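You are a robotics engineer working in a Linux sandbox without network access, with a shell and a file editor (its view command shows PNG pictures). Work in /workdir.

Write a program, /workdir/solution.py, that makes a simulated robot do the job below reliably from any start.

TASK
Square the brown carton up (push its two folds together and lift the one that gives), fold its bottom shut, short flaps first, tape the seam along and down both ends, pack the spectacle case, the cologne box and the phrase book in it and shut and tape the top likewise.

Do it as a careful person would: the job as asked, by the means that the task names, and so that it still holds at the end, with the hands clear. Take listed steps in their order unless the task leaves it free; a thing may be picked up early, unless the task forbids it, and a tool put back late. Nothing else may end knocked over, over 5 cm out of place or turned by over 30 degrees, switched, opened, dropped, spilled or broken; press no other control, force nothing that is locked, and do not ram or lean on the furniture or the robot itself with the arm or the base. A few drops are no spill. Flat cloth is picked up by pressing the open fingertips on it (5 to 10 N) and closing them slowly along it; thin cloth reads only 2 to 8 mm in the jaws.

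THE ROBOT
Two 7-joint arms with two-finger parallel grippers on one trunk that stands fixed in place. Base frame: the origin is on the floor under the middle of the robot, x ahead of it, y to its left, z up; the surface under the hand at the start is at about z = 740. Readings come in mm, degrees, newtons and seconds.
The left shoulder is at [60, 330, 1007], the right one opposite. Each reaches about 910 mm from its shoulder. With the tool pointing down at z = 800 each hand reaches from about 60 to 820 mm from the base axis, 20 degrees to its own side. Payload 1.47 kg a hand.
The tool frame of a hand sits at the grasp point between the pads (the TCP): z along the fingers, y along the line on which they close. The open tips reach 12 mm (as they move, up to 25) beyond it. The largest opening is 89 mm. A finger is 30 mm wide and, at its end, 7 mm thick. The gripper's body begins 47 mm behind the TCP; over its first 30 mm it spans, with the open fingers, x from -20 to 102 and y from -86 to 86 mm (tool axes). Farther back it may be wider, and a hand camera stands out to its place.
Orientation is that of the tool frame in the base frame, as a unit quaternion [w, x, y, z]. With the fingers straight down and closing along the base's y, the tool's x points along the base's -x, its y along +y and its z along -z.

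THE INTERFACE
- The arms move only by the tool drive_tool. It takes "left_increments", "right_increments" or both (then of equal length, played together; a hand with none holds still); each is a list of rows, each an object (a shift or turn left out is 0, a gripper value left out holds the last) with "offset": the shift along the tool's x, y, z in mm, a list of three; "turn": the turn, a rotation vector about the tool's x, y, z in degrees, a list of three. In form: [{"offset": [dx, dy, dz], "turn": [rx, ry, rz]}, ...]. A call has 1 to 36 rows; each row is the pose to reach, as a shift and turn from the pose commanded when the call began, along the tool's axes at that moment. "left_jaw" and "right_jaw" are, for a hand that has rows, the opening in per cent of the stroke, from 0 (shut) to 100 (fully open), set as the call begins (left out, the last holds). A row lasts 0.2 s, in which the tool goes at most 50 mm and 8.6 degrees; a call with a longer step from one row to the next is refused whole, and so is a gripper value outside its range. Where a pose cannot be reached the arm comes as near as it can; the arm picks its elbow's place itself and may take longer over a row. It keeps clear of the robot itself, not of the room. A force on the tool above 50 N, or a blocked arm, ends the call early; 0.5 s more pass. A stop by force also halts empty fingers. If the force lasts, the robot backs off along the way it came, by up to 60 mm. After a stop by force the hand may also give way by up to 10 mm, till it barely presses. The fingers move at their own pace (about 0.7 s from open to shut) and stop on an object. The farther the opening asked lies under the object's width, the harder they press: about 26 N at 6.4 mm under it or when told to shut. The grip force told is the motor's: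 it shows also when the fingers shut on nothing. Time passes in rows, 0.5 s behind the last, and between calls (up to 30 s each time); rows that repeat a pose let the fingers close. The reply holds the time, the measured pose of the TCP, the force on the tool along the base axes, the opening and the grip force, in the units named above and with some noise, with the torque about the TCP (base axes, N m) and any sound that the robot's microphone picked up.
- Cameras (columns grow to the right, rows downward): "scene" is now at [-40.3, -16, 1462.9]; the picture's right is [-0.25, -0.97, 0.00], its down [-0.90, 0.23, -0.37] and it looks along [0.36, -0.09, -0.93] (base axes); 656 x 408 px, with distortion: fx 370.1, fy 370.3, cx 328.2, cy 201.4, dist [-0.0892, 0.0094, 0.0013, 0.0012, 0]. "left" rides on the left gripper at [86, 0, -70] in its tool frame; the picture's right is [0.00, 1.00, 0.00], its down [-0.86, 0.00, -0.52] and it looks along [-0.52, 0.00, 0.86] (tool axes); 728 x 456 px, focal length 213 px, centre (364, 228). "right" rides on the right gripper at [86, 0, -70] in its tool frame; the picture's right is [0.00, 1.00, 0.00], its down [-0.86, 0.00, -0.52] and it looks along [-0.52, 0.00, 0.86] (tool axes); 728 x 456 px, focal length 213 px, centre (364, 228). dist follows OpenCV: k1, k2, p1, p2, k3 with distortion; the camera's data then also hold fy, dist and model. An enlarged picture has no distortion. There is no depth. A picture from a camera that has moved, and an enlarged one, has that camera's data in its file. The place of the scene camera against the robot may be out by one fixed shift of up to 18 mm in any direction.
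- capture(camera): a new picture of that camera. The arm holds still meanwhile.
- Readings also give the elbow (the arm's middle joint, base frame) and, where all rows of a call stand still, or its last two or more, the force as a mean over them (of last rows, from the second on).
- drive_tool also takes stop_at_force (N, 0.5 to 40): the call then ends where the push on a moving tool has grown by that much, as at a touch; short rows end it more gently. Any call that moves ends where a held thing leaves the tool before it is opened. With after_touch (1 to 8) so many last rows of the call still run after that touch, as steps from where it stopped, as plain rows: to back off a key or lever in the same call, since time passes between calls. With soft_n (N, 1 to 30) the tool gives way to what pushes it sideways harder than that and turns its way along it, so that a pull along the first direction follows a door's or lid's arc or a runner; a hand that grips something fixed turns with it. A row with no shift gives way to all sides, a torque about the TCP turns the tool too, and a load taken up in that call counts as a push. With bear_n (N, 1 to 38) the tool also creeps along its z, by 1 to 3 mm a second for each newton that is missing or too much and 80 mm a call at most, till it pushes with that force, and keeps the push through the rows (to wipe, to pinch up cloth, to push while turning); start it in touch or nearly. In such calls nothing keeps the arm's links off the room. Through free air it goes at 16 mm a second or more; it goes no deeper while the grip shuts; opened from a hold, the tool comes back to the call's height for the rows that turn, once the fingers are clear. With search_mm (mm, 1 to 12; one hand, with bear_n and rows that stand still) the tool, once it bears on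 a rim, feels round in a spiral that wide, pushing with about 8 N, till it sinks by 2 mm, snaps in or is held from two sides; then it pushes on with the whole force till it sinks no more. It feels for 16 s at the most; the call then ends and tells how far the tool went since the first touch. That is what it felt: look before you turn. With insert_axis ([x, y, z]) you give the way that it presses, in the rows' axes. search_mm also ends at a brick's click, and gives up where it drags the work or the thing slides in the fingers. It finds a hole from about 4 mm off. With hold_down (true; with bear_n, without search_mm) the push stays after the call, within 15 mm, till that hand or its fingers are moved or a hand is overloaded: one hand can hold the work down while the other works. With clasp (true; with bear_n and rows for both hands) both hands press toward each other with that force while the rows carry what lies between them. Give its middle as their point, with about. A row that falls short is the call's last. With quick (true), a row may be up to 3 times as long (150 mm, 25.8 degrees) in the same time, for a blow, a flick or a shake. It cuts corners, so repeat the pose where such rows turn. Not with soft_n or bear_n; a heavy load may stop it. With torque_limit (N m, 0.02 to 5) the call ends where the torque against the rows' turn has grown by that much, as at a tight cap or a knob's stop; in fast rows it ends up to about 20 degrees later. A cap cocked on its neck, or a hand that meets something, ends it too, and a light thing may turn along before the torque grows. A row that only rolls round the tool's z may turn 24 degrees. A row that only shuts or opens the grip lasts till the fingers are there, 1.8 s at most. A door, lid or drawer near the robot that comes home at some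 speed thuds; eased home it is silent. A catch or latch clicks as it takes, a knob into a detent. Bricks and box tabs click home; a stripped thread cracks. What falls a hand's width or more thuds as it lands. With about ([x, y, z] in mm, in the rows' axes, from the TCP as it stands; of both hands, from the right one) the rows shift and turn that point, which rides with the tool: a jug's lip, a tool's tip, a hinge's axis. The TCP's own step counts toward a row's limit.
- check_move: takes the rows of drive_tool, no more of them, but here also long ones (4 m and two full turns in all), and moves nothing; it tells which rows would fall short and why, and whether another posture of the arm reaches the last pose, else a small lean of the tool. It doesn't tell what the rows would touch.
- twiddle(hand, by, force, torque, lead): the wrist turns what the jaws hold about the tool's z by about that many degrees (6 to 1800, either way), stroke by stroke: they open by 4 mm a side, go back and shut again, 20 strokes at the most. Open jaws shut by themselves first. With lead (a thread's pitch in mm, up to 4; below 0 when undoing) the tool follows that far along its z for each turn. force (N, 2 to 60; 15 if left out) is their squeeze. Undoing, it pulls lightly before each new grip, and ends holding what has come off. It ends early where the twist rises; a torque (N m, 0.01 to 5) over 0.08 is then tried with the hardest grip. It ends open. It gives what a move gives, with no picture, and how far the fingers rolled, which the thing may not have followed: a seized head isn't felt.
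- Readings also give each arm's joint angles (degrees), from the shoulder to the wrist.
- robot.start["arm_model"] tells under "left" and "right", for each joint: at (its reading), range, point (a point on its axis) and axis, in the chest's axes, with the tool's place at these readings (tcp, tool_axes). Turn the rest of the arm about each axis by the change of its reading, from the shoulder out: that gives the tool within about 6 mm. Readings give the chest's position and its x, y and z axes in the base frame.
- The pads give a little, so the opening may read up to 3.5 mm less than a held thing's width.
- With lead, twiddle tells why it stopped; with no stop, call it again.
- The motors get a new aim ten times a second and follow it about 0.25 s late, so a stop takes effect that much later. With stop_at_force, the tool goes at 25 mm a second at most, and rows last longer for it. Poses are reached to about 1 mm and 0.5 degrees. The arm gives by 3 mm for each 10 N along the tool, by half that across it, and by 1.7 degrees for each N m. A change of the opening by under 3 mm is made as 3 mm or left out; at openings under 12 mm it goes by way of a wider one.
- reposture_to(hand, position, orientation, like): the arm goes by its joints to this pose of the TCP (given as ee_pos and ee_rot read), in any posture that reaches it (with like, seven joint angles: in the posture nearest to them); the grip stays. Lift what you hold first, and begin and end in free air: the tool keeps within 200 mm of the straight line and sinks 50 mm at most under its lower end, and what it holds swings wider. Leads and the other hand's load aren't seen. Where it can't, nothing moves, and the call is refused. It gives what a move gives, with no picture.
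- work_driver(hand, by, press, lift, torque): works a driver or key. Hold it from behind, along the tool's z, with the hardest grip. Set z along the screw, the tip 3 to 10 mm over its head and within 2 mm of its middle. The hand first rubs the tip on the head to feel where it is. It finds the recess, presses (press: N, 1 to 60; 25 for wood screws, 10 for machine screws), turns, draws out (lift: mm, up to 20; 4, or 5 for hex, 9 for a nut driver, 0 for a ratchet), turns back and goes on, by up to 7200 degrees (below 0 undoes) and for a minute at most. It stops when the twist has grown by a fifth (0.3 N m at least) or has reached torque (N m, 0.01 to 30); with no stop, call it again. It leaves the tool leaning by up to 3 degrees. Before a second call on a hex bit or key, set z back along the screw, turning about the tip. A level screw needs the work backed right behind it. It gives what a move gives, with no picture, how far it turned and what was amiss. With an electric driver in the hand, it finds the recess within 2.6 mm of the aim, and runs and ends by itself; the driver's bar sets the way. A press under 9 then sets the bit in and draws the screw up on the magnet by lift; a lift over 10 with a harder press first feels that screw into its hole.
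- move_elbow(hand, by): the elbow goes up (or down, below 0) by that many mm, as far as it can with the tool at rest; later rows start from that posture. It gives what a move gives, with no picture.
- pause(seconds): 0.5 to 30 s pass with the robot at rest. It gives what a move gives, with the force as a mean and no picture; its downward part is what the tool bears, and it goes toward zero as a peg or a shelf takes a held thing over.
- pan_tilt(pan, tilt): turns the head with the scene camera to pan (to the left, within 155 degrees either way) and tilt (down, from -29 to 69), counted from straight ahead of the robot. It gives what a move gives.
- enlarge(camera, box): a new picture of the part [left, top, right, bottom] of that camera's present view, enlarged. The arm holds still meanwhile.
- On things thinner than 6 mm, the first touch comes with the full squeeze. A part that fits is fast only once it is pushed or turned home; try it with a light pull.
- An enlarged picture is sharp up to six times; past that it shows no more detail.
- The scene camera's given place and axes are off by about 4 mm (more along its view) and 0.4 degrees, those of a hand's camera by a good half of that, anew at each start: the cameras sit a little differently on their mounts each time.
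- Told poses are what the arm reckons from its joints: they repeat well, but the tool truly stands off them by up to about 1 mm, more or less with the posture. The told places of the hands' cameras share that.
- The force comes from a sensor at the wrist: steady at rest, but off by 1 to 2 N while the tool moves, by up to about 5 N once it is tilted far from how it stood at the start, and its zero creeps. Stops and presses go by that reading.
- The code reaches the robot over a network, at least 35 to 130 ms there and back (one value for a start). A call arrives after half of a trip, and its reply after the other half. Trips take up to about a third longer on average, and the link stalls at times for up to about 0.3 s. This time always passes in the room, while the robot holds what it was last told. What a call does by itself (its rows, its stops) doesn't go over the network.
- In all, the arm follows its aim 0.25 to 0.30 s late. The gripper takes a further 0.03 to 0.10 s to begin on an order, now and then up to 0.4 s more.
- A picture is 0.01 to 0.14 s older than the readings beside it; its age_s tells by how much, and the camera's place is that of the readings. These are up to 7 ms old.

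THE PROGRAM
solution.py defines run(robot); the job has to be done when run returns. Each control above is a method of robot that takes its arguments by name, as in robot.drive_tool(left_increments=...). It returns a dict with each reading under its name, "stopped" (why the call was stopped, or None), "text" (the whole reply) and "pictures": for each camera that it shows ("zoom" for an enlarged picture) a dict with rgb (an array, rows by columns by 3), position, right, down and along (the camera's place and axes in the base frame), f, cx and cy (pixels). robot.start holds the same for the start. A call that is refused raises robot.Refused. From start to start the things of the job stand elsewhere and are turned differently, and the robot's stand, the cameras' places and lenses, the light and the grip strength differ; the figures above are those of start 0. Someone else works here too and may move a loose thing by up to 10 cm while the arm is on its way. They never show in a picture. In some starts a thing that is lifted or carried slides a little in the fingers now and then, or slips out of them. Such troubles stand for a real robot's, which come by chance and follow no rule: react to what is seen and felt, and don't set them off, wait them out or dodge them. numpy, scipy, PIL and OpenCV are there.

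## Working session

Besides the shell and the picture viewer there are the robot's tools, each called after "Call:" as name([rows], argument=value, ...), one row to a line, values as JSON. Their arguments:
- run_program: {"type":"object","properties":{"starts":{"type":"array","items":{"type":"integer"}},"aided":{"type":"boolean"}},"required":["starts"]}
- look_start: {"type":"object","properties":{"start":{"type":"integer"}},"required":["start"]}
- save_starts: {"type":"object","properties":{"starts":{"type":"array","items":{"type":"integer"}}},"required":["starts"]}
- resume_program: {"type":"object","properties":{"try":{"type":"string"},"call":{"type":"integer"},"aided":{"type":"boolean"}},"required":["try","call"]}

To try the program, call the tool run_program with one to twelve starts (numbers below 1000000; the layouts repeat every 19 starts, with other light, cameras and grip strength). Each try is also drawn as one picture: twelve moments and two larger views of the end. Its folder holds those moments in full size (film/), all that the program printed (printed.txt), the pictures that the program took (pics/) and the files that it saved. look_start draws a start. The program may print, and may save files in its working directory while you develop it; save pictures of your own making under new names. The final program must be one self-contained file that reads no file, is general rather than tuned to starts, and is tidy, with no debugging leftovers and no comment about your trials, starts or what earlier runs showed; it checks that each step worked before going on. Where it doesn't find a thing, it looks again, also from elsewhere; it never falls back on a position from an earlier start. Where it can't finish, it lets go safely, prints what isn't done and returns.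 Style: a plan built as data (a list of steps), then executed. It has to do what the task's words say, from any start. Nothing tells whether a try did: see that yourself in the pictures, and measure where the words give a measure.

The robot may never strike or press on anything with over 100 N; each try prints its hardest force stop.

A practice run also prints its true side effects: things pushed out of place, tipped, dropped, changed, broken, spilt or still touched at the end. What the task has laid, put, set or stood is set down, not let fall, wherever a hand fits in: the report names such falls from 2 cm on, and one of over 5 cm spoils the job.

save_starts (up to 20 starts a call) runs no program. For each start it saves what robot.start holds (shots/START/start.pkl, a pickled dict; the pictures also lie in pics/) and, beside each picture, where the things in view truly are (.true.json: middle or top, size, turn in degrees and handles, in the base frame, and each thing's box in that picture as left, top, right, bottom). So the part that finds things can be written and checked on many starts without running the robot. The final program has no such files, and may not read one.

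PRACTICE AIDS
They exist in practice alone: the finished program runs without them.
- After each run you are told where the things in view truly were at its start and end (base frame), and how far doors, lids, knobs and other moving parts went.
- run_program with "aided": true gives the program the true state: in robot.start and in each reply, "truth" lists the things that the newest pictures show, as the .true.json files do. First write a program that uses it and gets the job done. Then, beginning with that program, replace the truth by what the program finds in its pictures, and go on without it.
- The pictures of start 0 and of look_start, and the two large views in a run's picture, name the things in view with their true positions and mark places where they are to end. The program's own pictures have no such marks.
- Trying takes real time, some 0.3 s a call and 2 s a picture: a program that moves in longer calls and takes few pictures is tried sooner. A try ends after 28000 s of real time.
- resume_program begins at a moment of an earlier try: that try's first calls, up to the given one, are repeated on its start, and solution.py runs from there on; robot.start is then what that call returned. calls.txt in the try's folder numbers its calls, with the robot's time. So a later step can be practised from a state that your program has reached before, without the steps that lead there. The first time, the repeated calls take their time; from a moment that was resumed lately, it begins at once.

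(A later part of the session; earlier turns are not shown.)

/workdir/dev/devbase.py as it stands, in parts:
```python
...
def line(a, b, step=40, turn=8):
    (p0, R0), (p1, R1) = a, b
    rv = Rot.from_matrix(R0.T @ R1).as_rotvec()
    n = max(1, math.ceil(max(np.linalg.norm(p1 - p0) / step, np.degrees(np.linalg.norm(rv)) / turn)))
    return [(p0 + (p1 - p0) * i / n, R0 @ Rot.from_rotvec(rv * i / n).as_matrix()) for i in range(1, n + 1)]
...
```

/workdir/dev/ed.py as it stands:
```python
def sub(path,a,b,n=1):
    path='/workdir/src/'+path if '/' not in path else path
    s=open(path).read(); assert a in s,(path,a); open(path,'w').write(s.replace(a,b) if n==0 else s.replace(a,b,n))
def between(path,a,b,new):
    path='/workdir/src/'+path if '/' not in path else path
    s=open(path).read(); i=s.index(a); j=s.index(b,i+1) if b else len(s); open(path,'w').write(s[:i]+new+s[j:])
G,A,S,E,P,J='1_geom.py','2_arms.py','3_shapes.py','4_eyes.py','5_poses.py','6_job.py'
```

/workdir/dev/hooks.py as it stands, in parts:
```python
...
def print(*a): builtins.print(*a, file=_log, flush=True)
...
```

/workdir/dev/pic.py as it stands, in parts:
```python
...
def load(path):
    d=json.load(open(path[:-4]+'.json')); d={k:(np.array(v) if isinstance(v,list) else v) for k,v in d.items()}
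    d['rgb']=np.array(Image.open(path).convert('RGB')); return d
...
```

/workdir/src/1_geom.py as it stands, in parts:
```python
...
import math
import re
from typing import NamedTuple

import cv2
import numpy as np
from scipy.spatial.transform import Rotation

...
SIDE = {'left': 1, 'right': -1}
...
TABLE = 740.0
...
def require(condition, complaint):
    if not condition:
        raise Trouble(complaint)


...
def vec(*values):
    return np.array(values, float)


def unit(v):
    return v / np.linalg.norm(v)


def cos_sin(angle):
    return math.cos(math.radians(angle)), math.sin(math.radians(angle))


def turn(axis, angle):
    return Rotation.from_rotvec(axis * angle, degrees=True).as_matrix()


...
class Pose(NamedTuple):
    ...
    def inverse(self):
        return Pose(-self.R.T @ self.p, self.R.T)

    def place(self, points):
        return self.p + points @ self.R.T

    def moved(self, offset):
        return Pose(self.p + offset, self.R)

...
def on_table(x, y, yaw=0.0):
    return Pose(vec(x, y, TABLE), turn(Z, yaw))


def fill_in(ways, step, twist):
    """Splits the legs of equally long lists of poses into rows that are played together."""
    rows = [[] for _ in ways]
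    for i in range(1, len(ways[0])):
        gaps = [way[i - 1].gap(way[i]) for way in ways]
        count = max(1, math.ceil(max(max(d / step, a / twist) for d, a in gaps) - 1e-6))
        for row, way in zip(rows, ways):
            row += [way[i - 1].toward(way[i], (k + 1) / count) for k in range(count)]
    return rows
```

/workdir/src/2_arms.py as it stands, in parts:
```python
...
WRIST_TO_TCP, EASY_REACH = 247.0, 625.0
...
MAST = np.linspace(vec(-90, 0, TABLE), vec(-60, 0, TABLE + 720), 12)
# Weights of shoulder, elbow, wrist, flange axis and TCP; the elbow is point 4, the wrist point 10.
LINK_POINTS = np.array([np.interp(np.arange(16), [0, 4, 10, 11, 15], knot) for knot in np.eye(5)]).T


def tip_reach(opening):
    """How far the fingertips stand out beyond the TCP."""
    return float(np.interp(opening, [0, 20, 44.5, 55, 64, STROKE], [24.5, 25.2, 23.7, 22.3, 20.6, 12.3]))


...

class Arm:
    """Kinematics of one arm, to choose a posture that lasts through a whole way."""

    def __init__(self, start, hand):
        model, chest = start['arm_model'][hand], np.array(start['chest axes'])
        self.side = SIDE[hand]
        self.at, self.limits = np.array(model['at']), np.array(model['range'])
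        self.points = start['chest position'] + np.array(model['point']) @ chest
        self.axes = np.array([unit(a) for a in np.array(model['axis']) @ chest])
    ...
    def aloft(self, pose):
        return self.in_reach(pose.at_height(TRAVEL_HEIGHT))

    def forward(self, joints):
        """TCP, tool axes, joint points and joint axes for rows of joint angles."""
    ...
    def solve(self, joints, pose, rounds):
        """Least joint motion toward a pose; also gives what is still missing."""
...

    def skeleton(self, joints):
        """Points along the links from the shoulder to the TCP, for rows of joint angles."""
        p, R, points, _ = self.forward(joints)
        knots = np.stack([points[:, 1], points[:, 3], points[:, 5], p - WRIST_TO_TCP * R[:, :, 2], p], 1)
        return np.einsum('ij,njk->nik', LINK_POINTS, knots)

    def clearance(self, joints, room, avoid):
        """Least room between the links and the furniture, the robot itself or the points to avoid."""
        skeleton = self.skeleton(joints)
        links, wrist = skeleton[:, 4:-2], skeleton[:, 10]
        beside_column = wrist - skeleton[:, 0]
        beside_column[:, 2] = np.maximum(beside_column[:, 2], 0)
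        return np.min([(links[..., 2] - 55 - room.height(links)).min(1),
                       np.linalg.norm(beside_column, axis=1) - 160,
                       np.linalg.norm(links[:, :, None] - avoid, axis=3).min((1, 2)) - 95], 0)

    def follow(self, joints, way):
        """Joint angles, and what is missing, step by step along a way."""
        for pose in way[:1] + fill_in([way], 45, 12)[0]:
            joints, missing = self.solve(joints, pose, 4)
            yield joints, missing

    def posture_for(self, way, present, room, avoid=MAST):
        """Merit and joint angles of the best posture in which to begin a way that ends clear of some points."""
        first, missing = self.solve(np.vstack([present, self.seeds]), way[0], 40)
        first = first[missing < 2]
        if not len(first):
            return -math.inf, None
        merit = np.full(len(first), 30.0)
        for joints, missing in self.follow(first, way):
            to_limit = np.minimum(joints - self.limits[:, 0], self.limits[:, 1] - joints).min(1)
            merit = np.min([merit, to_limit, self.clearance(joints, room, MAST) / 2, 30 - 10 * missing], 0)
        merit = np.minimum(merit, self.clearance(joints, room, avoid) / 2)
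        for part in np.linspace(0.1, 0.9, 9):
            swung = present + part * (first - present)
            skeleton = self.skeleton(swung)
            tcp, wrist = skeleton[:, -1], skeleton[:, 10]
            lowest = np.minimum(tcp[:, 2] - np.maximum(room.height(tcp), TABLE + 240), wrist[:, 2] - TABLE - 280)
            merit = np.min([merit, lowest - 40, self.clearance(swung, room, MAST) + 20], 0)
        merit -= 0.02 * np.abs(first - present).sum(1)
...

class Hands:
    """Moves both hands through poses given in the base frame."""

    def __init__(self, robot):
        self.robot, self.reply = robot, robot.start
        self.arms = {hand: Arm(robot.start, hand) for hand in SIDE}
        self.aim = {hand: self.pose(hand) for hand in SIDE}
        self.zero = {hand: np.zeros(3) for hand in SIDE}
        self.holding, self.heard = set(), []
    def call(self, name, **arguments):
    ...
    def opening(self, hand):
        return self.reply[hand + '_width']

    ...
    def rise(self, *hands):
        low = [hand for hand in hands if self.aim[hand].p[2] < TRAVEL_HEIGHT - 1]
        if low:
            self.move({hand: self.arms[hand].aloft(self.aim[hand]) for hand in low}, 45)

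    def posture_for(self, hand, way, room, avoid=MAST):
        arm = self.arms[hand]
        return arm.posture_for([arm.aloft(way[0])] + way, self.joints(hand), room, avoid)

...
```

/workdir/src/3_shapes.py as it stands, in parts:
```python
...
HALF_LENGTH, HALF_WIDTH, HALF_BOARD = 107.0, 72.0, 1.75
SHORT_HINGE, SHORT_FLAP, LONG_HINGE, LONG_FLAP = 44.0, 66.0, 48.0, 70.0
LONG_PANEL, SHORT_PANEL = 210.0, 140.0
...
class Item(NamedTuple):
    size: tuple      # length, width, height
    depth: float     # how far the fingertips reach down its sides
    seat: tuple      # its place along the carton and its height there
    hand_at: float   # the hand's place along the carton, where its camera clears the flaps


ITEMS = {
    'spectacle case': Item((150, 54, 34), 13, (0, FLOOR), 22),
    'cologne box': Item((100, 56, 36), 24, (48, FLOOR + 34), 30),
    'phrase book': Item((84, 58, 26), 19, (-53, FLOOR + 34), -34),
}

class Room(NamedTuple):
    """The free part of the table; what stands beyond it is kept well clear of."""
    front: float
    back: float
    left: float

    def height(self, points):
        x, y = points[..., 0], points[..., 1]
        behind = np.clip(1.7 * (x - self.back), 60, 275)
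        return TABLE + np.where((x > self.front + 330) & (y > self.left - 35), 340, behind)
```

```bash
cd /workdir/dev && python3 - <<'EOF'
from ed import *
sub(G,"import re\nfrom typing import NamedTuple\n","import re\nfrom itertools import product\nfrom typing import Callable, NamedTuple\n")
sub(G,"from scipy.spatial","from scipy.optimize import minimize\nfrom scipy.spatial")
sub(G,"def fill_in(",'''def block(x, y, z):
    """The corners of a box with these ranges."""
    return np.array(list(product(x, y, z)), float)


def in_turn(*moves):
    """Equally long ways from moves made one after another; a hand with no part in a move waits."""
    ways = {hand: [] for hand in moves[0]}
    for move in moves:
        count = len(next(iter(move.values())))
        for hand, way in ways.items():
            way += move.get(hand) or [way[-1]] * count
    return ways


def fill_in(''')
sub(A,'''# Weights of shoulder, elbow, wrist, flange axis and TCP; the elbow is point 4, the wrist point 10.
LINK_POINTS = np.array([np.interp(np.arange(16), [0, 4, 10, 11, 15], knot) for knot in np.eye(5)]).T
''','''CAMERA = vec(90, 0, -80)
# An arm is reckoned as a chain of points from the shoulder over the TCP to the camera.
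ELBOW, WRIST, GRIPPER, TCP = 4, 10, 12, 15
LINK_POINTS = np.array([np.interp(np.arange(17), [0, ELBOW, WRIST, 11, TCP, 16], knot) for knot in np.eye(6)]).T
''')
sub(A,"class Arm:",'''def fault(margin, comfortable):
    """Nothing for a comfortable margin, one for no margin, and steeply more beyond."""
    return np.maximum(1 - margin / comfortable, 0) ** 4


class Postures(NamedTuple):
    """Postures in which an arm can begin a way."""
    faults: np.ndarray
    joints: np.ndarray
    links: np.ndarray    # by posture, moment and point of the chain


class Arm:''')
between(A,"    def skeleton(self","class Hands:",'''    def skeleton(self, joints):
        """The chain of points for rows of joint angles."""
        p, R, points, _ = self.forward(joints)
        knots = np.stack([*points.swapaxes(0, 1)[1:6:2], p - WRIST_TO_TCP * R[:, :, 2], p, p + R @ CAMERA], 1)
        return np.einsum('ij,njk->nik', LINK_POINTS, knots)

    @staticmethod
    def crowding(links, room):
        """How badly the links come near the furniture, the arm's own column and the mast."""
        arm = links[:, :, ELBOW:GRIPPER + 2]
        beside_column = links[:, :, WRIST] - links[:, :, 0]
        beside_column[..., 2] = np.maximum(beside_column[..., 2], 0)
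        return (fault((arm[..., 2] - 50 - room.height(arm)).min((1, 2)), 60)
                + fault(np.linalg.norm(beside_column, axis=2).min(1) - 140, 60)
                + fault(np.linalg.norm(arm[..., None, :] - MAST, axis=4).min((1, 2, 3)) - 95, 60))

    def postures(self, rows, present, room, settled):
        """Plays the rows from many postures, or from the present one alone, and keeps the best."""
        first = present[None]
        if not settled:
            first, missing = self.solve(np.vstack([first, self.seeds]), rows[0], 40)
            first = first[missing <= max(2, missing.min())]
        joints, links, to_limit, short = first, [], [], []
        for pose in rows:
            joints, missing = self.solve(joints, pose, 4)
            links.append(self.skeleton(joints))
            to_limit.append(np.minimum(joints - self.limits[:, 0], self.limits[:, 1] - joints).min(1))
            short.append(missing)
        links = np.stack(links, 1)
        swing = np.stack([self.skeleton(present + part * (first - present)) for part in np.linspace(0.1, 0.9, 9)], 1)
        hand = swing[:, :, WRIST:]
        faults = (fault(np.min(to_limit, 0) - 4, 30) + np.max(short, 0) / 2 + self.crowding(links, room)
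                  + fault((hand[..., 2] - np.maximum(room.height(hand), TABLE + 240)).min((1, 2)) - 30, 70)
                  + self.crowding(swing, room) / 4 + np.abs(first - present).sum(1) / 4000)
        best = np.argsort(faults)[:30]
        return Postures(faults[best], first[best], links[best].astype(np.float32))


''')
between(A,"    def posture_for(self, hand","",'''    def plan(self, ways, room, settled=()):
        """Fault and joint angles of the postures that best suit ways gone side by side."""
        ways = {hand: [self.arms[hand].aloft(way[0])] + way for hand, way in ways.items()}
        rows = dict(zip(ways, fill_in(list(ways.values()), 60, 15)))
        left, right = (arm.postures(ways[hand][:1] + rows[hand] if hand in ways else [self.aim[hand]],
                                    self.joints(hand), room, hand in settled or hand not in ways)
                       for hand, arm in self.arms.items())
        faults = left.faults[:, None] + right.faults
        for i, links in enumerate(left.links):
            gaps = np.linalg.norm(links[:, 2:, None] - right.links[:, :, None, 2:], axis=4)
            gaps[:, :, GRIPPER - 1:, GRIPPER - 1:] = np.inf
            faults[i] += fault(gaps.min((1, 2, 3)) - 95, 70)
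        i, j = np.unravel_index(faults.argmin(), faults.shape)
        return faults[i, j], {'left': left.joints[i], 'right': right.joints[j]}

    def begin(self, ways, room):
        """Brings hands high over the first poses of their ways, in postures that last all along."""
        self.rise(*ways)
        settled = []
        for hand, way in ways.items():
            joints = self.plan(ways, room, settled)[1][hand]
            entry = self.arms[hand].aloft(way[0])
            x, y, z, w = Rotation.from_matrix(entry.R).as_quat().tolist()
            reply = self.call('reposture_to', hand=hand, position=entry.p.tolist(), orientation=[w, x, y, z],
                              like=joints.tolist())
            self.aim[hand] = self.pose(hand) if reply['stopped'] else entry
            require(not reply['stopped'], reply['stopped'])
            settled.append(hand)

    def outlines(self):
        """Convex bodies that enclose both arms."""
        bodies = []
        for hand, arm in self.arms.items():
            half = self.opening(hand) / 2
            parts = [block((-45, 40), (-56, 56), (-110, -45)), block((65, 110), (-20, 20), (-105, -60))]
            parts += [np.vstack([block((-18, 18), (half - 3, half + 16), (-20, tip_reach(2 * half) + 3)),
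                                 block((-22, 22), (10, half + 52), (-60, -35))]) * vec(1, side, 1) for side in (1, -1)]
            bodies += [self.pose(hand).place(part) for part in parts]
            bodies += [point + 52 * block(*[(-1, 1)] * 3) for point in arm.skeleton(self.joints(hand)[None])[0, :TCP - 1]]
        return bodies
''')
sub(S,"    size: tuple      # length, width, height\n","    colour: str\n    size: tuple      # length, width, height\n")
sub(S,"Item((150","Item('red', (150"); sub(S,"Item((100","Item('blue', (100"); sub(S,"Item((84","Item('green', (84")
sub(S,"class Room(",'''def carton_faces(roll, corner=87.0, bottom=(90, 90), top=(0, 0)):
    """Walls and flaps, rolled from bottom up; a pair gives how far the short and the long flaps are folded."""
    c, s = cos_sin(corner)
    long = (LONG_PANEL / 2 + 3.7 * s) * Y
    short = (SHORT_PANEL / 2 + 3.7 * s) * vec(s, -c, 0)
    faces = []
    for side in (1, -1):
        for kind, (middle, half, hinge, flap) in enumerate([(long, short, SHORT_HINGE, SHORT_FLAP),
                                                            (short, long, LONG_HINGE, LONG_FLAP)]):
            edge = side * middle + np.outer([1, -1], half)
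            inward = -side * unit(middle - half * (middle @ half) / (half @ half))
            faces.append([edge + hinge * Z, edge - hinge * Z])
            for up, angles in ((Z, bottom), (-Z, top)):
                c, s = cos_sin(angles[kind])
                root = edge + np.outer([-4, 4], unit(half)) + (hinge + HALF_BOARD * abs(s)) * up
                faces.append([root, root + (flap + HALF_BOARD * s) * (c * up + s * inward)])
    faces = np.reshape(faces, (-1, 4, 3)) @ turn(Y, roll).T
    return faces + (4 * cos_sin(corner)[0] ** 2 - faces[..., 2].min()) * Z


GUN_PARTS = [np.array([vec(-103.3 + 53.5 * c, 58.7 + 53.5 * s, z) for c, s in map(cos_sin, range(0, 360, 15))
                       for z in (5, 53)]),
             block((-294, -168), (23.8, 43.8), (17, 42))]
GUN_OUTLINE = np.vstack([*GUN_PARTS, block((-14, 14), (-14, 28), (0, 58))])


class Shape(NamedTuple):
    colours: tuple
    parts: Callable        # its convex parts, given how far its springy crease is off the usual angle
    yaws: range = range(-30, 31, 15)


def item_shape(item):
    length, width, height = item.size
    box = block((-length / 2, length / 2), (-width / 2, width / 2), (2, height))
    return Shape((item.colour,), lambda bend: [box], range(0, 180, 30))


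CARD = ('card',)
SHAPES = {
    'flat': Shape(CARD, lambda bend: carton_faces(-90, 2, (0, 0))),
    'tube': Shape(CARD, lambda bend: carton_faces(-90, 74 + bend, (0, 0))),
    'upended': Shape(CARD, lambda bend: carton_faces(0, bottom=(0, 0))),
    'bottom folded': Shape(CARD, lambda bend: carton_faces(0, bottom=(95, 52 + bend))),
    'bottom taped': Shape(CARD, lambda bend: carton_faces(0)),
    'on its side': Shape(CARD, lambda bend: carton_faces(90)),
    'open': Shape(CARD, lambda bend: carton_faces(180)),
    'flared': Shape(CARD, lambda bend: carton_faces(180, top=(0, bend - 43))),
    'top folded': Shape(CARD, lambda bend: carton_faces(180, top=(88, 52 + bend))),
    'top taped': Shape(CARD, lambda bend: carton_faces(180, top=(90, 90))),
    'tape gun': Shape(('red', 'tape'), lambda bend: GUN_PARTS, range(0, 360, 20)),
    **{name: item_shape(item) for name, item in ITEMS.items()},
}


class Room(''')
open('/workdir/src/4_eyes.py','w').write('''

# ------------------------------------------------------------------ seeing

# Colours as log(R / G) and log(G / B), counted from the table's.
COLOURS = {'grey': (0, 0), 'card': (0.24, 0.38), 'tape': (0.5, 0.85), 'red': (0.8, 0.02),
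           'blue': (-0.33, -0.42), 'green': (-0.38, 0.3)}


class View:
    """A picture, free of distortion, with each pixel's distance from the known colours."""

    def __init__(self, picture, hidden):
        rgb, f = np.asarray(picture['rgb'], np.uint8), picture['f']
        self.camera = Pose(np.array(picture['position']), np.column_stack([picture[k] for k in ('right', 'down', 'along')]))
        self.f, self.centre = f, vec(picture['cx'], picture['cy'])
        if picture.get('dist') is not None:
            self.f = 0.92 * f
            given, ideal = (np.array([[fx, 0, self.centre[0]], [0, fy, self.centre[1]], Z])
                            for fx, fy in ((f, picture.get('fy', f)), (self.f, self.f)))
            rgb = cv2.undistort(rgb, given, np.array(picture['dist'], float), None, ideal)
        rgb = cv2.GaussianBlur(rgb.astype(np.float32), (0, 0), 0.7)
        self.light = rgb.max(2)
        self.trust = np.clip((self.light - 16) / 16, 0, 1)
        self.trust[self.mask([body for body in hidden if self.depth(body).min() > 15]) > 0] = 0
        tint = -np.diff(np.log(rgb + 4), axis=2)
        plain = (np.linalg.norm(tint - (0.06, 0.12), axis=2) < 0.2) & (self.light * self.trust > 60)
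        tint -= np.median(tint[plain], 0) if plain.sum() > 500 else np.float32([0.06, 0.12])
        self.distance = {name: np.linalg.norm(tint - np.float32(colour), axis=2) for name, colour in COLOURS.items()}

    def depth(self, points):
        return (points - self.camera.p) @ self.camera.R[:, 2]

    def project(self, points):
        local = (points - self.camera.p) @ self.camera.R
        return self.centre + self.f * local[..., :2] / np.maximum(local[..., 2:], 10)

    def on_level(self, pixels, z):
        rays = np.column_stack([(pixels - self.centre) / self.f, np.ones(len(pixels))]) @ self.camera.R.T
        return self.camera.p + rays * (z - self.camera.p[2]) / np.minimum(rays[:, 2:], -1e-3)

    def sample(self, image, points):
        """Values of an image at a grid of points in the base frame; nothing where they are out of view."""
        return cv2.remap(image, self.project(points).astype(np.float32), None, cv2.INTER_LINEAR)

    def mask(self, bodies):
        mask = np.zeros(self.light.shape, np.uint8)
        for body in bodies:
            cv2.fillConvexPoly(mask, cv2.convexHull(np.int32(16 * self.project(body))), 1, shift=4)
        return mask

    def evidence(self, colours):
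        """From 1 where a pixel has one of the colours to -1 where it has another; 0 where it says nothing."""
        own = np.min([self.distance[name] for name in colours], 0)
        other = np.min([distance for name, distance in self.distance.items() if name not in colours], 0)
        evidence = np.clip((other - own) / 0.25, -1, 1) * self.trust
        if colours == CARD:
            evidence[(evidence < 0) & (other < self.distance['grey'])] = 0
        return evidence


class Sighting(NamedTuple):
    pose: Pose
    bend: float
    misfit: float    # the share of the shape and its surroundings that looks otherwise


def find(name, views, guess, reach):
    """Lays a shape over the patches of its colour, within reach of a guess; None if it fits nowhere."""
    shape = SHAPES[name]
    sharp = [view.evidence(shape.colours) for view in views]
    soft = [cv2.GaussianBlur(evidence, (0, 0), 2) for evidence in sharp]
    middle = np.mean([part.mean(0) for part in shape.parts(0)][:None if shape.colours == CARD else 1], 0)

    def pose_of(x, y, yaw, bend):
        return on_table(x, y, yaw) @ Pose(-middle * (X + Y), np.eye(3))

    def masks(state):
        pose = pose_of(*state)
        bodies = [pose.place(part) for part in shape.parts(state[3])]
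        return [view.mask(bodies) for view in views]

    def cost(state):
        return 0.02 * state[3] ** 2 - sum(cv2.mean(evidence, mask)[0] * cv2.countNonZero(mask)
                                          for evidence, mask in zip(soft, masks(state)))

    def settle(state, size):
        simplex = np.vstack([state, state + size * np.diag([1, 1, 0.6, 1])])
        return minimize(cost, state, method='Nelder-Mead',
                        options={'initial_simplex': simplex, 'xatol': size / 25, 'fatol': np.inf, 'maxfev': 250}).x

    places = [guess.place(middle)]
    for view, evidence in zip(views, soft):
        _, _, stats, centres = cv2.connectedComponentsWithStats(np.uint8(evidence > 0.3))
        largest = 1 + np.argsort(-stats[1:, cv2.CC_STAT_AREA])[:8]
        places += [p for p in view.on_level(centres[largest], TABLE + middle[2]) if np.linalg.norm(p - places[0]) < reach]
    seeds = sorted((vec(*place[:2], guess.yaw + yaw, 0) for place in places for yaw in shape.yaws), key=cost)
    state = settle(settle(min((settle(seed, 16) for seed in seeds[:3]), key=cost), 6), 2)

    agrees = differs = area = 0
    for evidence, mask in zip(sharp, masks(state)):
        core, near, far = (operation(mask, np.ones((size, size), np.uint8)) > 0
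                           for operation, size in ((cv2.erode, 3), (cv2.dilate, 5), (cv2.dilate, 15)))
        agrees += np.maximum(evidence[core], 0).sum()
        differs += np.maximum(-evidence[core], 0).sum() + np.maximum(evidence[far & ~near], 0).sum()
        area += core.sum()
    pose = pose_of(*state)
    if agrees > max(100, 0.2 * area) and np.linalg.norm(pose.place(middle) - places[0]) < reach:
        return Sighting(pose, state[3], differs / (agrees + differs))
    return None


def find_room(view, flat, things):
    """The table's front and left edges, and the foot of whatever stands behind the things."""
    bodies = [pose.place(part) for name, pose in {**things, 'flat': flat}.items() for part in SHAPES[name].parts(0)]
    corners = np.vstack(bodies)

    def grid(xs, ys):
        return np.stack(np.broadcast_arrays(xs[:, None], ys, TABLE), 2)

    def edge(places, light):
        return places[1 + np.argmax(np.median(light[2:] - light[:-2], 1))]

    xs, ys = np.arange(140, corners[:, 0].min() + 15, 3), flat.p[1] + np.arange(0, 300, 10)
    front = edge(xs, view.sample(view.light, grid(xs, ys)))
    xs, ys = front + np.arange(20, 330, 10), corners[:, 1].max() + np.arange(300, 0, -3)
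    left = edge(ys, view.sample(view.light, grid(xs, ys)).T)
    printed = np.uint8(view.evidence(('card', 'tape')) > 0.5) & ~cv2.dilate(view.mask(bodies), np.ones((13, 13), np.uint8))
    xs, ys = np.arange(flat.p[0], 1000, 3), np.arange(-650, left - 60, 3)
    rows = np.flatnonzero(view.sample(printed, grid(xs, ys)).sum(1) > 6)
    return Room(front, xs[rows[0]] - 50 if len(rows) else xs[-1], left)


class Eyes:
    def __init__(self, hands):
        self.hands = hands

    def look(self, cameras, carried=()):
        pictures = [self.hands.call('capture', camera=camera)['pictures'][camera] for camera in cameras]
        hidden = self.hands.outlines() + list(carried)
        return [View(picture, hidden) for picture in pictures]
''')
EOF
cat > /workdir/dev/offline.py <<'EOF'
import glob,pickle,sys,json,time
exec(''.join(open(p).read() for p in sorted(glob.glob('/workdir/src/*.py'))))
sys.path.insert(0,'/workdir/dev')
from pic import load
from PIL import Image
np.set_printoptions(precision=1,suppress=True,linewidth=170)
START=pickle.load(open('/workdir/shots/0/start.pkl','rb'))
class FakeRobot: start=START
def fake_hands(reply=None):
    h=Hands(FakeRobot); h.reply={**START,**(reply or {})}; h.aim={k:h.pose(k) for k in SIDE}; return h
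def set_joints(h,hand,q):
    p,R,_,_=h.arms[hand].forward(np.array(q,float)[None]); x,y,z,w=Rotation.from_matrix(R[0]).as_quat()
    h.reply={**h.reply,hand+'_joint angles':list(q),hand+'_ee_pos':p[0],hand+'_ee_rot':[w,x,y,z]}; h.aim[hand]=h.pose(hand)
HOME={'left':vec(-42,-38,-5,123,-3,94,-46),'right':vec(6,-50,-30,121,-23,103,-19)}
def draw(view,rgb,name,s,colours=None):
    ev=view.evidence(colours or SHAPES[name].colours); im=np.stack([np.clip(-ev,0,1)*120+ev.clip(0,1)*255,ev.clip(0,1)*255,np.clip(-ev,0,1)*160],2)*.5+np.clip(view.light*1.3,0,255)[...,None]*.5
    im=im.astype(np.uint8).copy()
    if s is not None:
        m=view.mask([s.pose.place(p) for p in SHAPES[name].parts(s.bend)]); cv2.drawContours(im,cv2.findContours(m,cv2.RETR_LIST,cv2.CHAIN_APPROX_NONE)[0],-1,(0,255,255),1)
    return im
def tile(ims,cols,w,out='/tmp/s.png'):
    ims=[cv2.resize(i,(w,int(w*456/728)),interpolation=cv2.INTER_AREA) for i in ims]
    while len(ims)%cols: ims.append(ims[0]*0)
    Image.fromarray(np.vstack([np.hstack(ims[i:i+cols]) for i in range(0,len(ims),cols)])).save(out)
def hand_boxes(w):
    t=tip_reach(w); h=w/2; k=float(np.interp(w,[0,55,64,88.7],[52,75,78.5,86]))
    B=[]
    for s in(-1,1):
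        B+=[(-15,15,*sorted((s*h,s*(h+7))),t-9,t),(-15,15,*sorted((s*h,s*(h+13))),t-43,t-9),(-20,20,*sorted((s*h*.7,s*(h+13+k)/2)),t-60,t-43),(-20,20,*sorted((s*20,s*k)),t-85,t-58)]
    return np.array(B+[(-38,38,-52,52,-110,-47),(-42,42,-42,42,-280,-110),(70,106,-15,15,-97,-65),(38,80,-10,10,-125,-95),(-57,-32,-17,17,-120,-80)],float)
def hand_points(w):
    return np.vstack([np.stack(np.meshgrid(*[np.linspace(b[2*i],b[2*i+1],max(2,int((b[2*i+1]-b[2*i])/14)+1)) for i in range(3)]),-1).reshape(-1,3) for b in hand_boxes(w)])
def box_dist(P,B):
    c=(B[:,0::2]+B[:,1::2])/2; h=(B[:,1::2]-B[:,0::2])/2; d=np.abs(P[:,None]-c)-h
    return (np.linalg.norm(np.maximum(d,0),axis=2)+np.minimum(d.max(2),0)).min(1)
def hand_gap(a,wa,b,wb): return box_dist((b.inverse()@a).place(hand_points(wa)),hand_boxes(wb)).min()
EOF
cd /workdir; cat > /tmp/t.py <<'EOF'
exec(open('/workdir/dev/offline.py').read())
d='runs/043_start22'; ims=[]
for l in open(d+'/looks.jsonl'):
    l=json.loads(l); h=fake_hands(l['reply']); pics=sorted(glob.glob(d+'/pics/*.png'))
    print(l['shots'],end=' ')
EOF
python3 /tmp/t.py; ls runs/043_start22/pics | grep png | tr '\n' ' '; cat runs/043_start22/pics/000_scene.json; python3 -c "
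import pickle; s=pickle.load(open('shots/0/start.pkl','rb')); print({k:(v if k!='rgb' else v.shape) for k,v in s['pictures']['scene'].items()})"
```

```text
[['left', 12], ['right', 13], ['scene', 14]] [['left', 31], ['right', 32], ['scene', 33]] [['left', 54], ['right', 55], ['scene', 56]] [['left', 73], ['right', 74], ['scene', 75]] [['right', 103], ['scene', 104]] [['left', 111], ['right', 112], ['scene', 113]] 000_left.png 000_right.png 000_scene.png 009_scene.png 010_scene.png 015_left.png 016_right.png 017_scene.png 031_scene.png 038_left.png 039_right.png 040_scene.png 062_scene.png 069_left.png 070_right.png 071_scene.png 085_scene.png 091_left.png 092_right.png 093_scene.png 099_scene.png 105_scene.png 108_scene.png 110_scene.png 112_scene.png 117_scene.png 124_right.png 125_scene.png 133_left.png 134_right.png 135_scene.png 138_scene.png {"position": [-26.6, -13.1, 1473.1], "right": [-0.1723, -0.985, 0.0], "down": [-0.8514, 0.1489, -0.5029], "along": [0.4953, -0.0866, -0.8644], "f": 316.1, "cx": 328.2, "cy": 201.4, "fy": 316.3, "dist": [-0.0892, 0.0094, 0.0013, 0.0012, 0], "model": "radial", "age_s": 0.028}{'position': array([ -40.3,  -16. , 1462.9]), 'right': array([-0.2508, -0.968 ,  0.    ]), 'down': array([-0.8988,  0.2328, -0.3714]), 'along': array([ 0.3595, -0.0931, -0.9285]), 'f': 370.1, 'cx': 328.2, 'cy': 201.4, 'fy': 370.3, 'dist': array([-0.0892,  0.0094,  0.0013,  0.0012,  0.    ]), 'model': 'radial', 'age_s': 0.024, 'rgb': (408, 656, 3)}
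```

```bash
cd /workdir; cat > /tmp/t.py <<'EOF'
exec(open('/workdir/dev/offline.py').read())
d='runs/043_start22'; ims=[]; it={c:iter(sorted(glob.glob(d+f'/pics/*{c}.png'))[1:]) for c in SIDE}
for l in open(d+'/looks.jsonl'):
    l=json.loads(l); h=fake_hands(l['reply']); t0=time.time()
    pics=[load(next(it[c])) for c,_ in l['shots'] if c!='scene']; V=[View(p,h.outlines()) for p in pics]; t1=time.time()
    T=on_table(*l['true']); s=find(l['shape'],V,T.moved(vec(60,-70,0)),150)
    print(l['shape'],None if s is None else ((s.pose.p-T.p)[:2],round(s.pose.yaw-T.yaw,1),round(s.bend,1),round(s.misfit,3)),'%.2f %.2f s'%(t1-t0,time.time()-t1))
    ims+=[draw(v,p['rgb'],l['shape'],s) for v,p in zip(V,pics)]
tile(ims,3,500)
EOF
python3 /tmp/t.py
```

```text
flat (array([ 2.5, -2.9]), 0.2, np.float64(0.0), np.float32(0.001)) 0.28 0.46 s
flat (array([-2.6,  1.6]), 0.7, np.float64(-9.3), np.float32(0.0)) 0.24 0.49 s
tube (array([ 1.8, -3.1]), -0.2, np.float64(2.5), np.float32(0.005)) 0.21 0.49 s
upended (array([-9.3,  8.9]), -60.3, np.float64(7.5), np.float32(0.08)) 0.20 0.36 s
tape gun (array([ 6.5, -2.6]), -0.2, np.float64(3.7), np.float32(0.308)) 0.10 0.08 s
bottom folded (array([ 2.7, -0.3]), 0.5, np.float64(1.0), np.float32(0.029)) 0.21 0.35 s
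```

View /tmp/s.png

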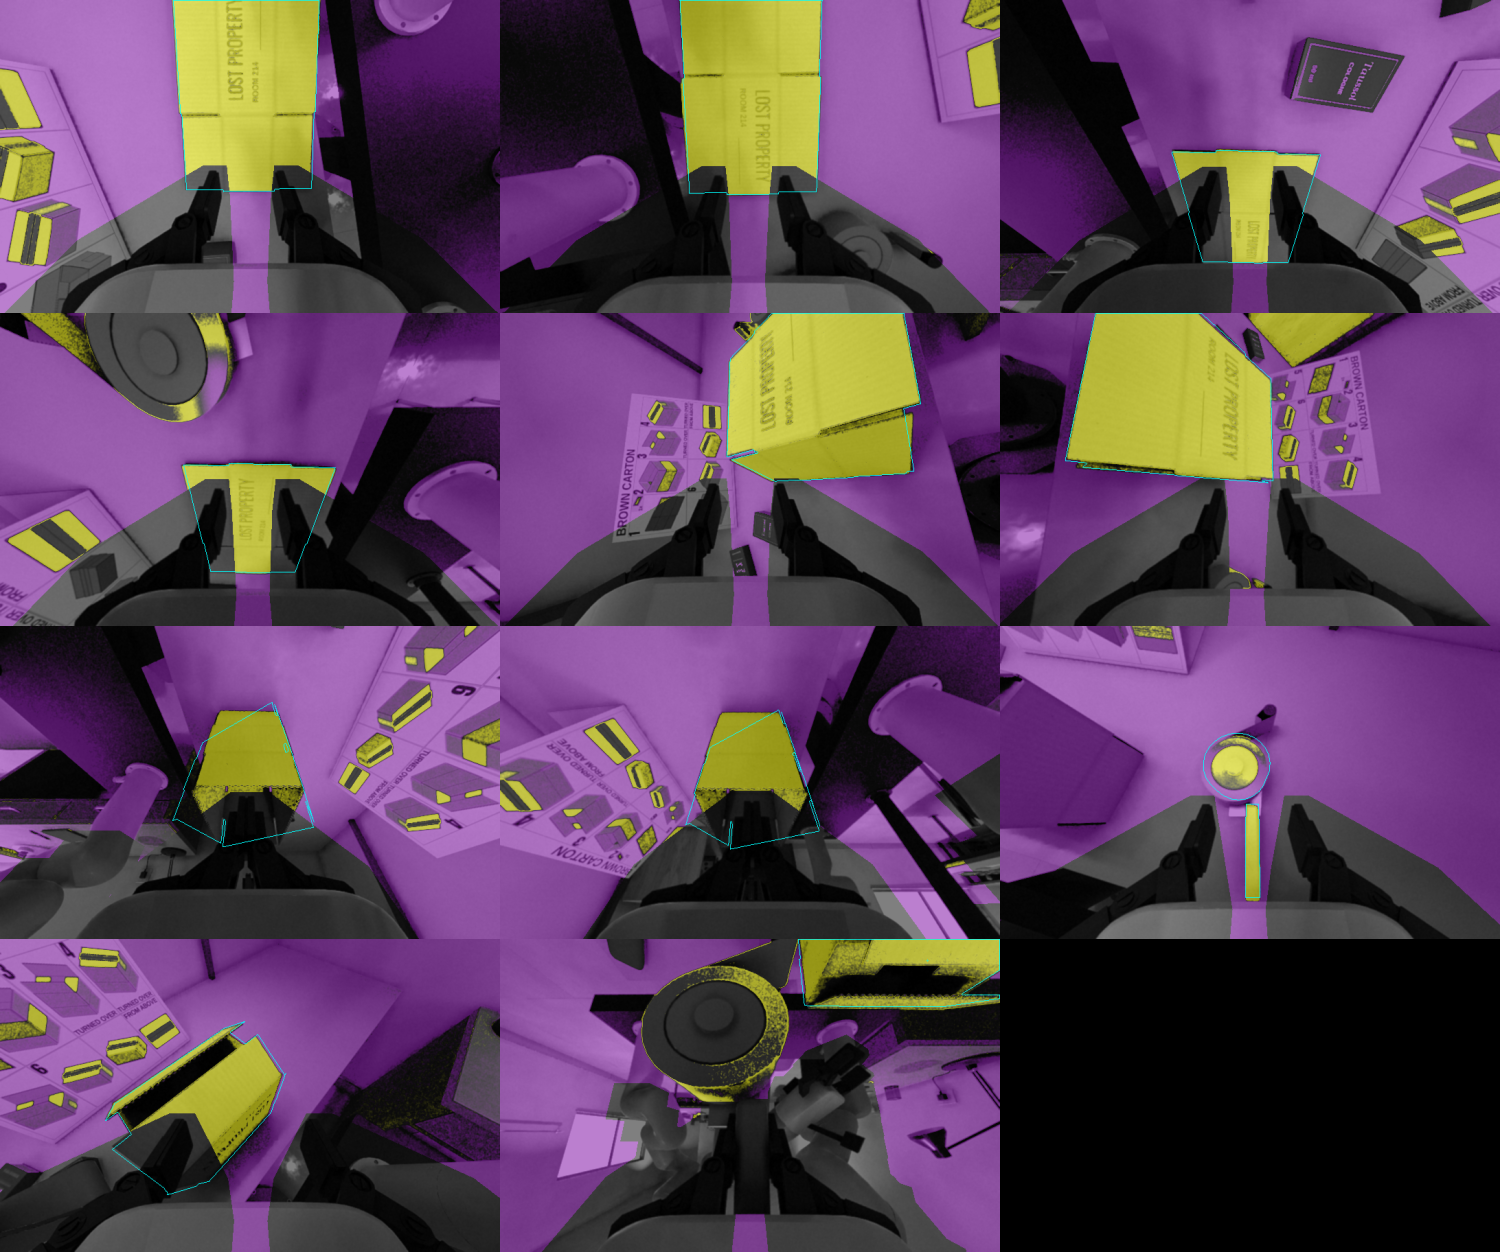

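```bash
cd /workdir/dev && python3 - <<'EOF'
from ed import *
between(A,"            parts = [block((-45, 40)","            bodies += [self.pose(hand)",'''            parts = [block((-45, 41), (-56, 56), (-68, -45)), block((65, 110), (-20, 20), (-105, -60))]
            parts += [part * vec(1, side, 1) for side in (1, -1) for part in (
                block((-17, 17), (half - 2, half + 14), (-22, tip_reach(2 * half) + 2)),
                block((-20, 20), (half / 2, half + 45), (-55, -28)))]
''')
between(E,"    def evidence(self","class Sighting",'''    def evidence(self, colours):
        """1 where a pixel has one of the colours, -1 where it is grey, 0 where it says nothing."""
        own = np.min([self.distance[name] for name in colours], 0)
        grey = self.distance['grey']
        other = np.min([self.distance[name] for name in COLOURS if name not in (*colours, 'grey')], 0)
        telling = np.clip((other - np.minimum(own, grey)) / 0.1, 0, 1)
        return np.clip((grey - own) / 0.25, -1, 1) * telling * self.trust


''')
sub(E,"    places = [guess.place(middle)]\n","    places = [guess.place(middle + offset) for offset in block((0, -60, 60), (0, -60, 60), [0])]\n")
sub(E,"seeds[:3]","seeds[:5]")
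EOF
cd ..; sed -i 's/^    ims+=.*/    if l["shape"] in("upended","tape gun"): ims+=[draw(v,p["rgb"],l["shape"],s) for v,p in zip(V,pics)]/' /tmp/t.py; cat >> /tmp/t.py <<'EOF'
ims=ims[2:]
for st in(20,21,25,30,32,22):
    d=f'runs/043_start{st}'; p=load(sorted(glob.glob(d+'/pics/*scene.png'))[1]); v=View(p,[]); t0=time.time()
    T={t['name']:t for c in('scene','left','right') for t in json.load(open(f'shots/{st%19}/pics/000_{c}.true.json'))['things']}
    S={n:find(n,[v],on_table(450,-200),900) for n in['flat','tape gun',*ITEMS]}; out=[]
    for n,s in S.items():
        t=T.get({'flat':'brown carton','tape gun':'red tape gun'}.get(n,n)); c=s.pose.place({'flat':70*Y,'tape gun':vec(-141.5,50.2,0)}.get(n,0*Y))
        out.append(f"{n[:4]} {(c-t['centre'])[:2]} {(s.pose.yaw-t['yaw']+45)%90-45:.0f} {s.misfit:.2f}" if t else n)
    room=find_room(v,S['flat'].pose,{n:s.pose for n,s in S.items() if n!='flat'}); print(st,' | '.join(out),np.array(room),T.get('carton leaflet',{}).get('centre'),'%.1f s'%(time.time()-t0))
    im=draw(v,p['rgb'],'tape gun',S['tape gun'],('card','tape','red','blue','green'))
    for a,b in(((room.front,-800),(room.front,room.left)),((room.front,room.left),(room.back,room.left)),((room.back,room.left),(room.back,-800))):
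        cv2.line(im,*[tuple(v.project(vec(*q,TABLE)).astype(int)) for q in(a,b)],(255,0,0),1)
    ims.append(im)
tile(ims,4,400)
EOF
python3 /tmp/t.py
```

```text
flat (array([ 2.6, -3.1]), 0.1, np.float64(0.0), np.float32(0.002)) 0.24 0.76 s
flat (array([-2.5,  1.8]), 0.9, np.float64(0.0), np.float32(0.0)) 0.25 0.63 s
tube (array([ 1.7, -3. ]), -0.2, np.float64(3.0), np.float32(0.005)) 0.23 0.75 s
upended (array([-4.2,  2.7]), 0.7, np.float64(15.8), np.float32(0.03)) 0.21 0.57 s
tape gun (array([14.3, -3.1]), -0.9, np.float64(9.5), np.float32(0.205)) 0.11 0.19 s
bottom folded (array([ 3.2, -1.4]), -0.1, np.float64(1.8), np.float32(0.027)) 0.22 0.54 s
20 flat [10.1  2.2] -0 0.00 | tape [11.7 -3.1] -2 0.00 | spec [13.3  4.5] 2 0.10 | colo [18.9  4.6] 4 0.03 | phra [23.9  8.5] 1 0.12 [209.  682.6 330.2] [759.0, -110.0, 873.0] 0.9 sTraceback (most recent call last):
  File "/tmp/t.py", line 19, in <module>
    im=draw(v,p['rgb'],'tape gun',S['tape gun'],('card','tape','red','blue','green'))
  File "<string>", line 16, in draw
  File "<string>", line 533, in evidence
    return _wrapreduction(a, np.minimum, 'min', axis, None, out,
                          keepdims=keepdims, initial=initial, where=where)
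    return ufunc.reduce(obj, axis, dtype, out, **passkwargs)
           ~~~~~~~~~~~~^^^^^^^^^^^^^^^^^^^^^^^^^^^^^^^^^^^^^
ValueError: zero-size array to reduction operation minimum which has no identity
```

View /tmp/s.png

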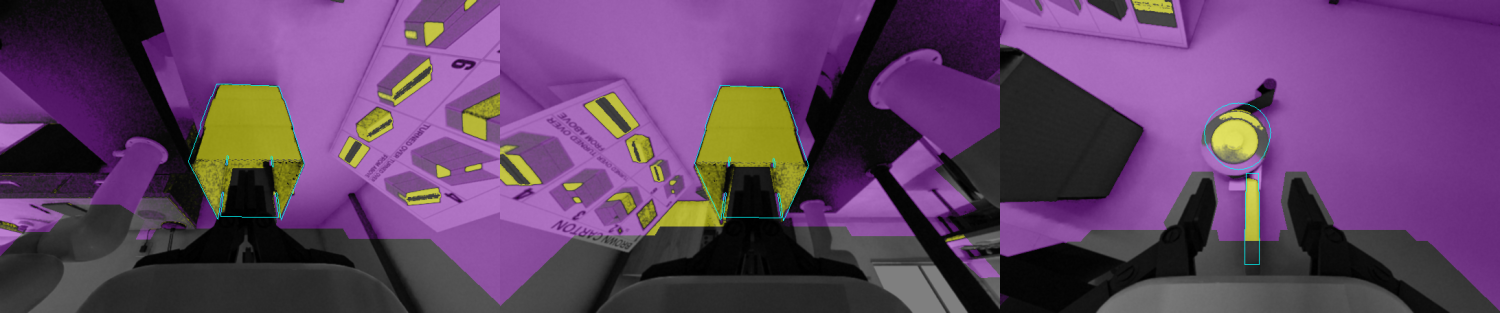

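```bash
cd /workdir; python3 - <<'EOF'
import sys,glob; sys.path.insert(0,'dev')
from pic import *
ims=[]
for p in ['runs/043_start22/pics/124_right.png']+[sorted(glob.glob('runs/041_start0/pics/*_right.png'))[k] for k in (-2,)]:
    c=load(p); ims.append(cv2.resize(c['rgb'][90:410,240:480],None,fx=2,fy=2,interpolation=cv2.INTER_CUBIC))
for k in(1,-3,):
    c=load(sorted(glob.glob('runs/040_start0/pics/*_left.png'))[k]); ims.append(cv2.resize(c['rgb'][90:410,240:480],None,fx=2,fy=2))
ps=sorted(glob.glob('runs/040_start0/pics/*_right.png')); print(ps, sorted(glob.glob('runs/040_start0/pics/*_left.png')))
c=load(ps[-3]); ims[2]=cv2.resize(c['rgb'][90:410,240:480],None,fx=2,fy=2)
Image.fromarray(np.hstack(ims)).save('/tmp/s.png')
EOF
```

```text
['runs/040_start0/pics/242_right.png', 'runs/040_start0/pics/264_right.png', 'runs/040_start0/pics/285_right.png', 'runs/040_start0/pics/336_right.png', 'runs/040_start0/pics/343_right.png', 'runs/040_start0/pics/356_right.png'] ['runs/040_start0/pics/241_left.png', 'runs/040_start0/pics/263_left.png', 'runs/040_start0/pics/284_left.png', 'runs/040_start0/pics/298_left.png', 'runs/040_start0/pics/305_left.png', 'runs/040_start0/pics/316_left.png', 'runs/040_start0/pics/323_left.png', 'runs/040_start0/pics/355_left.png']
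```

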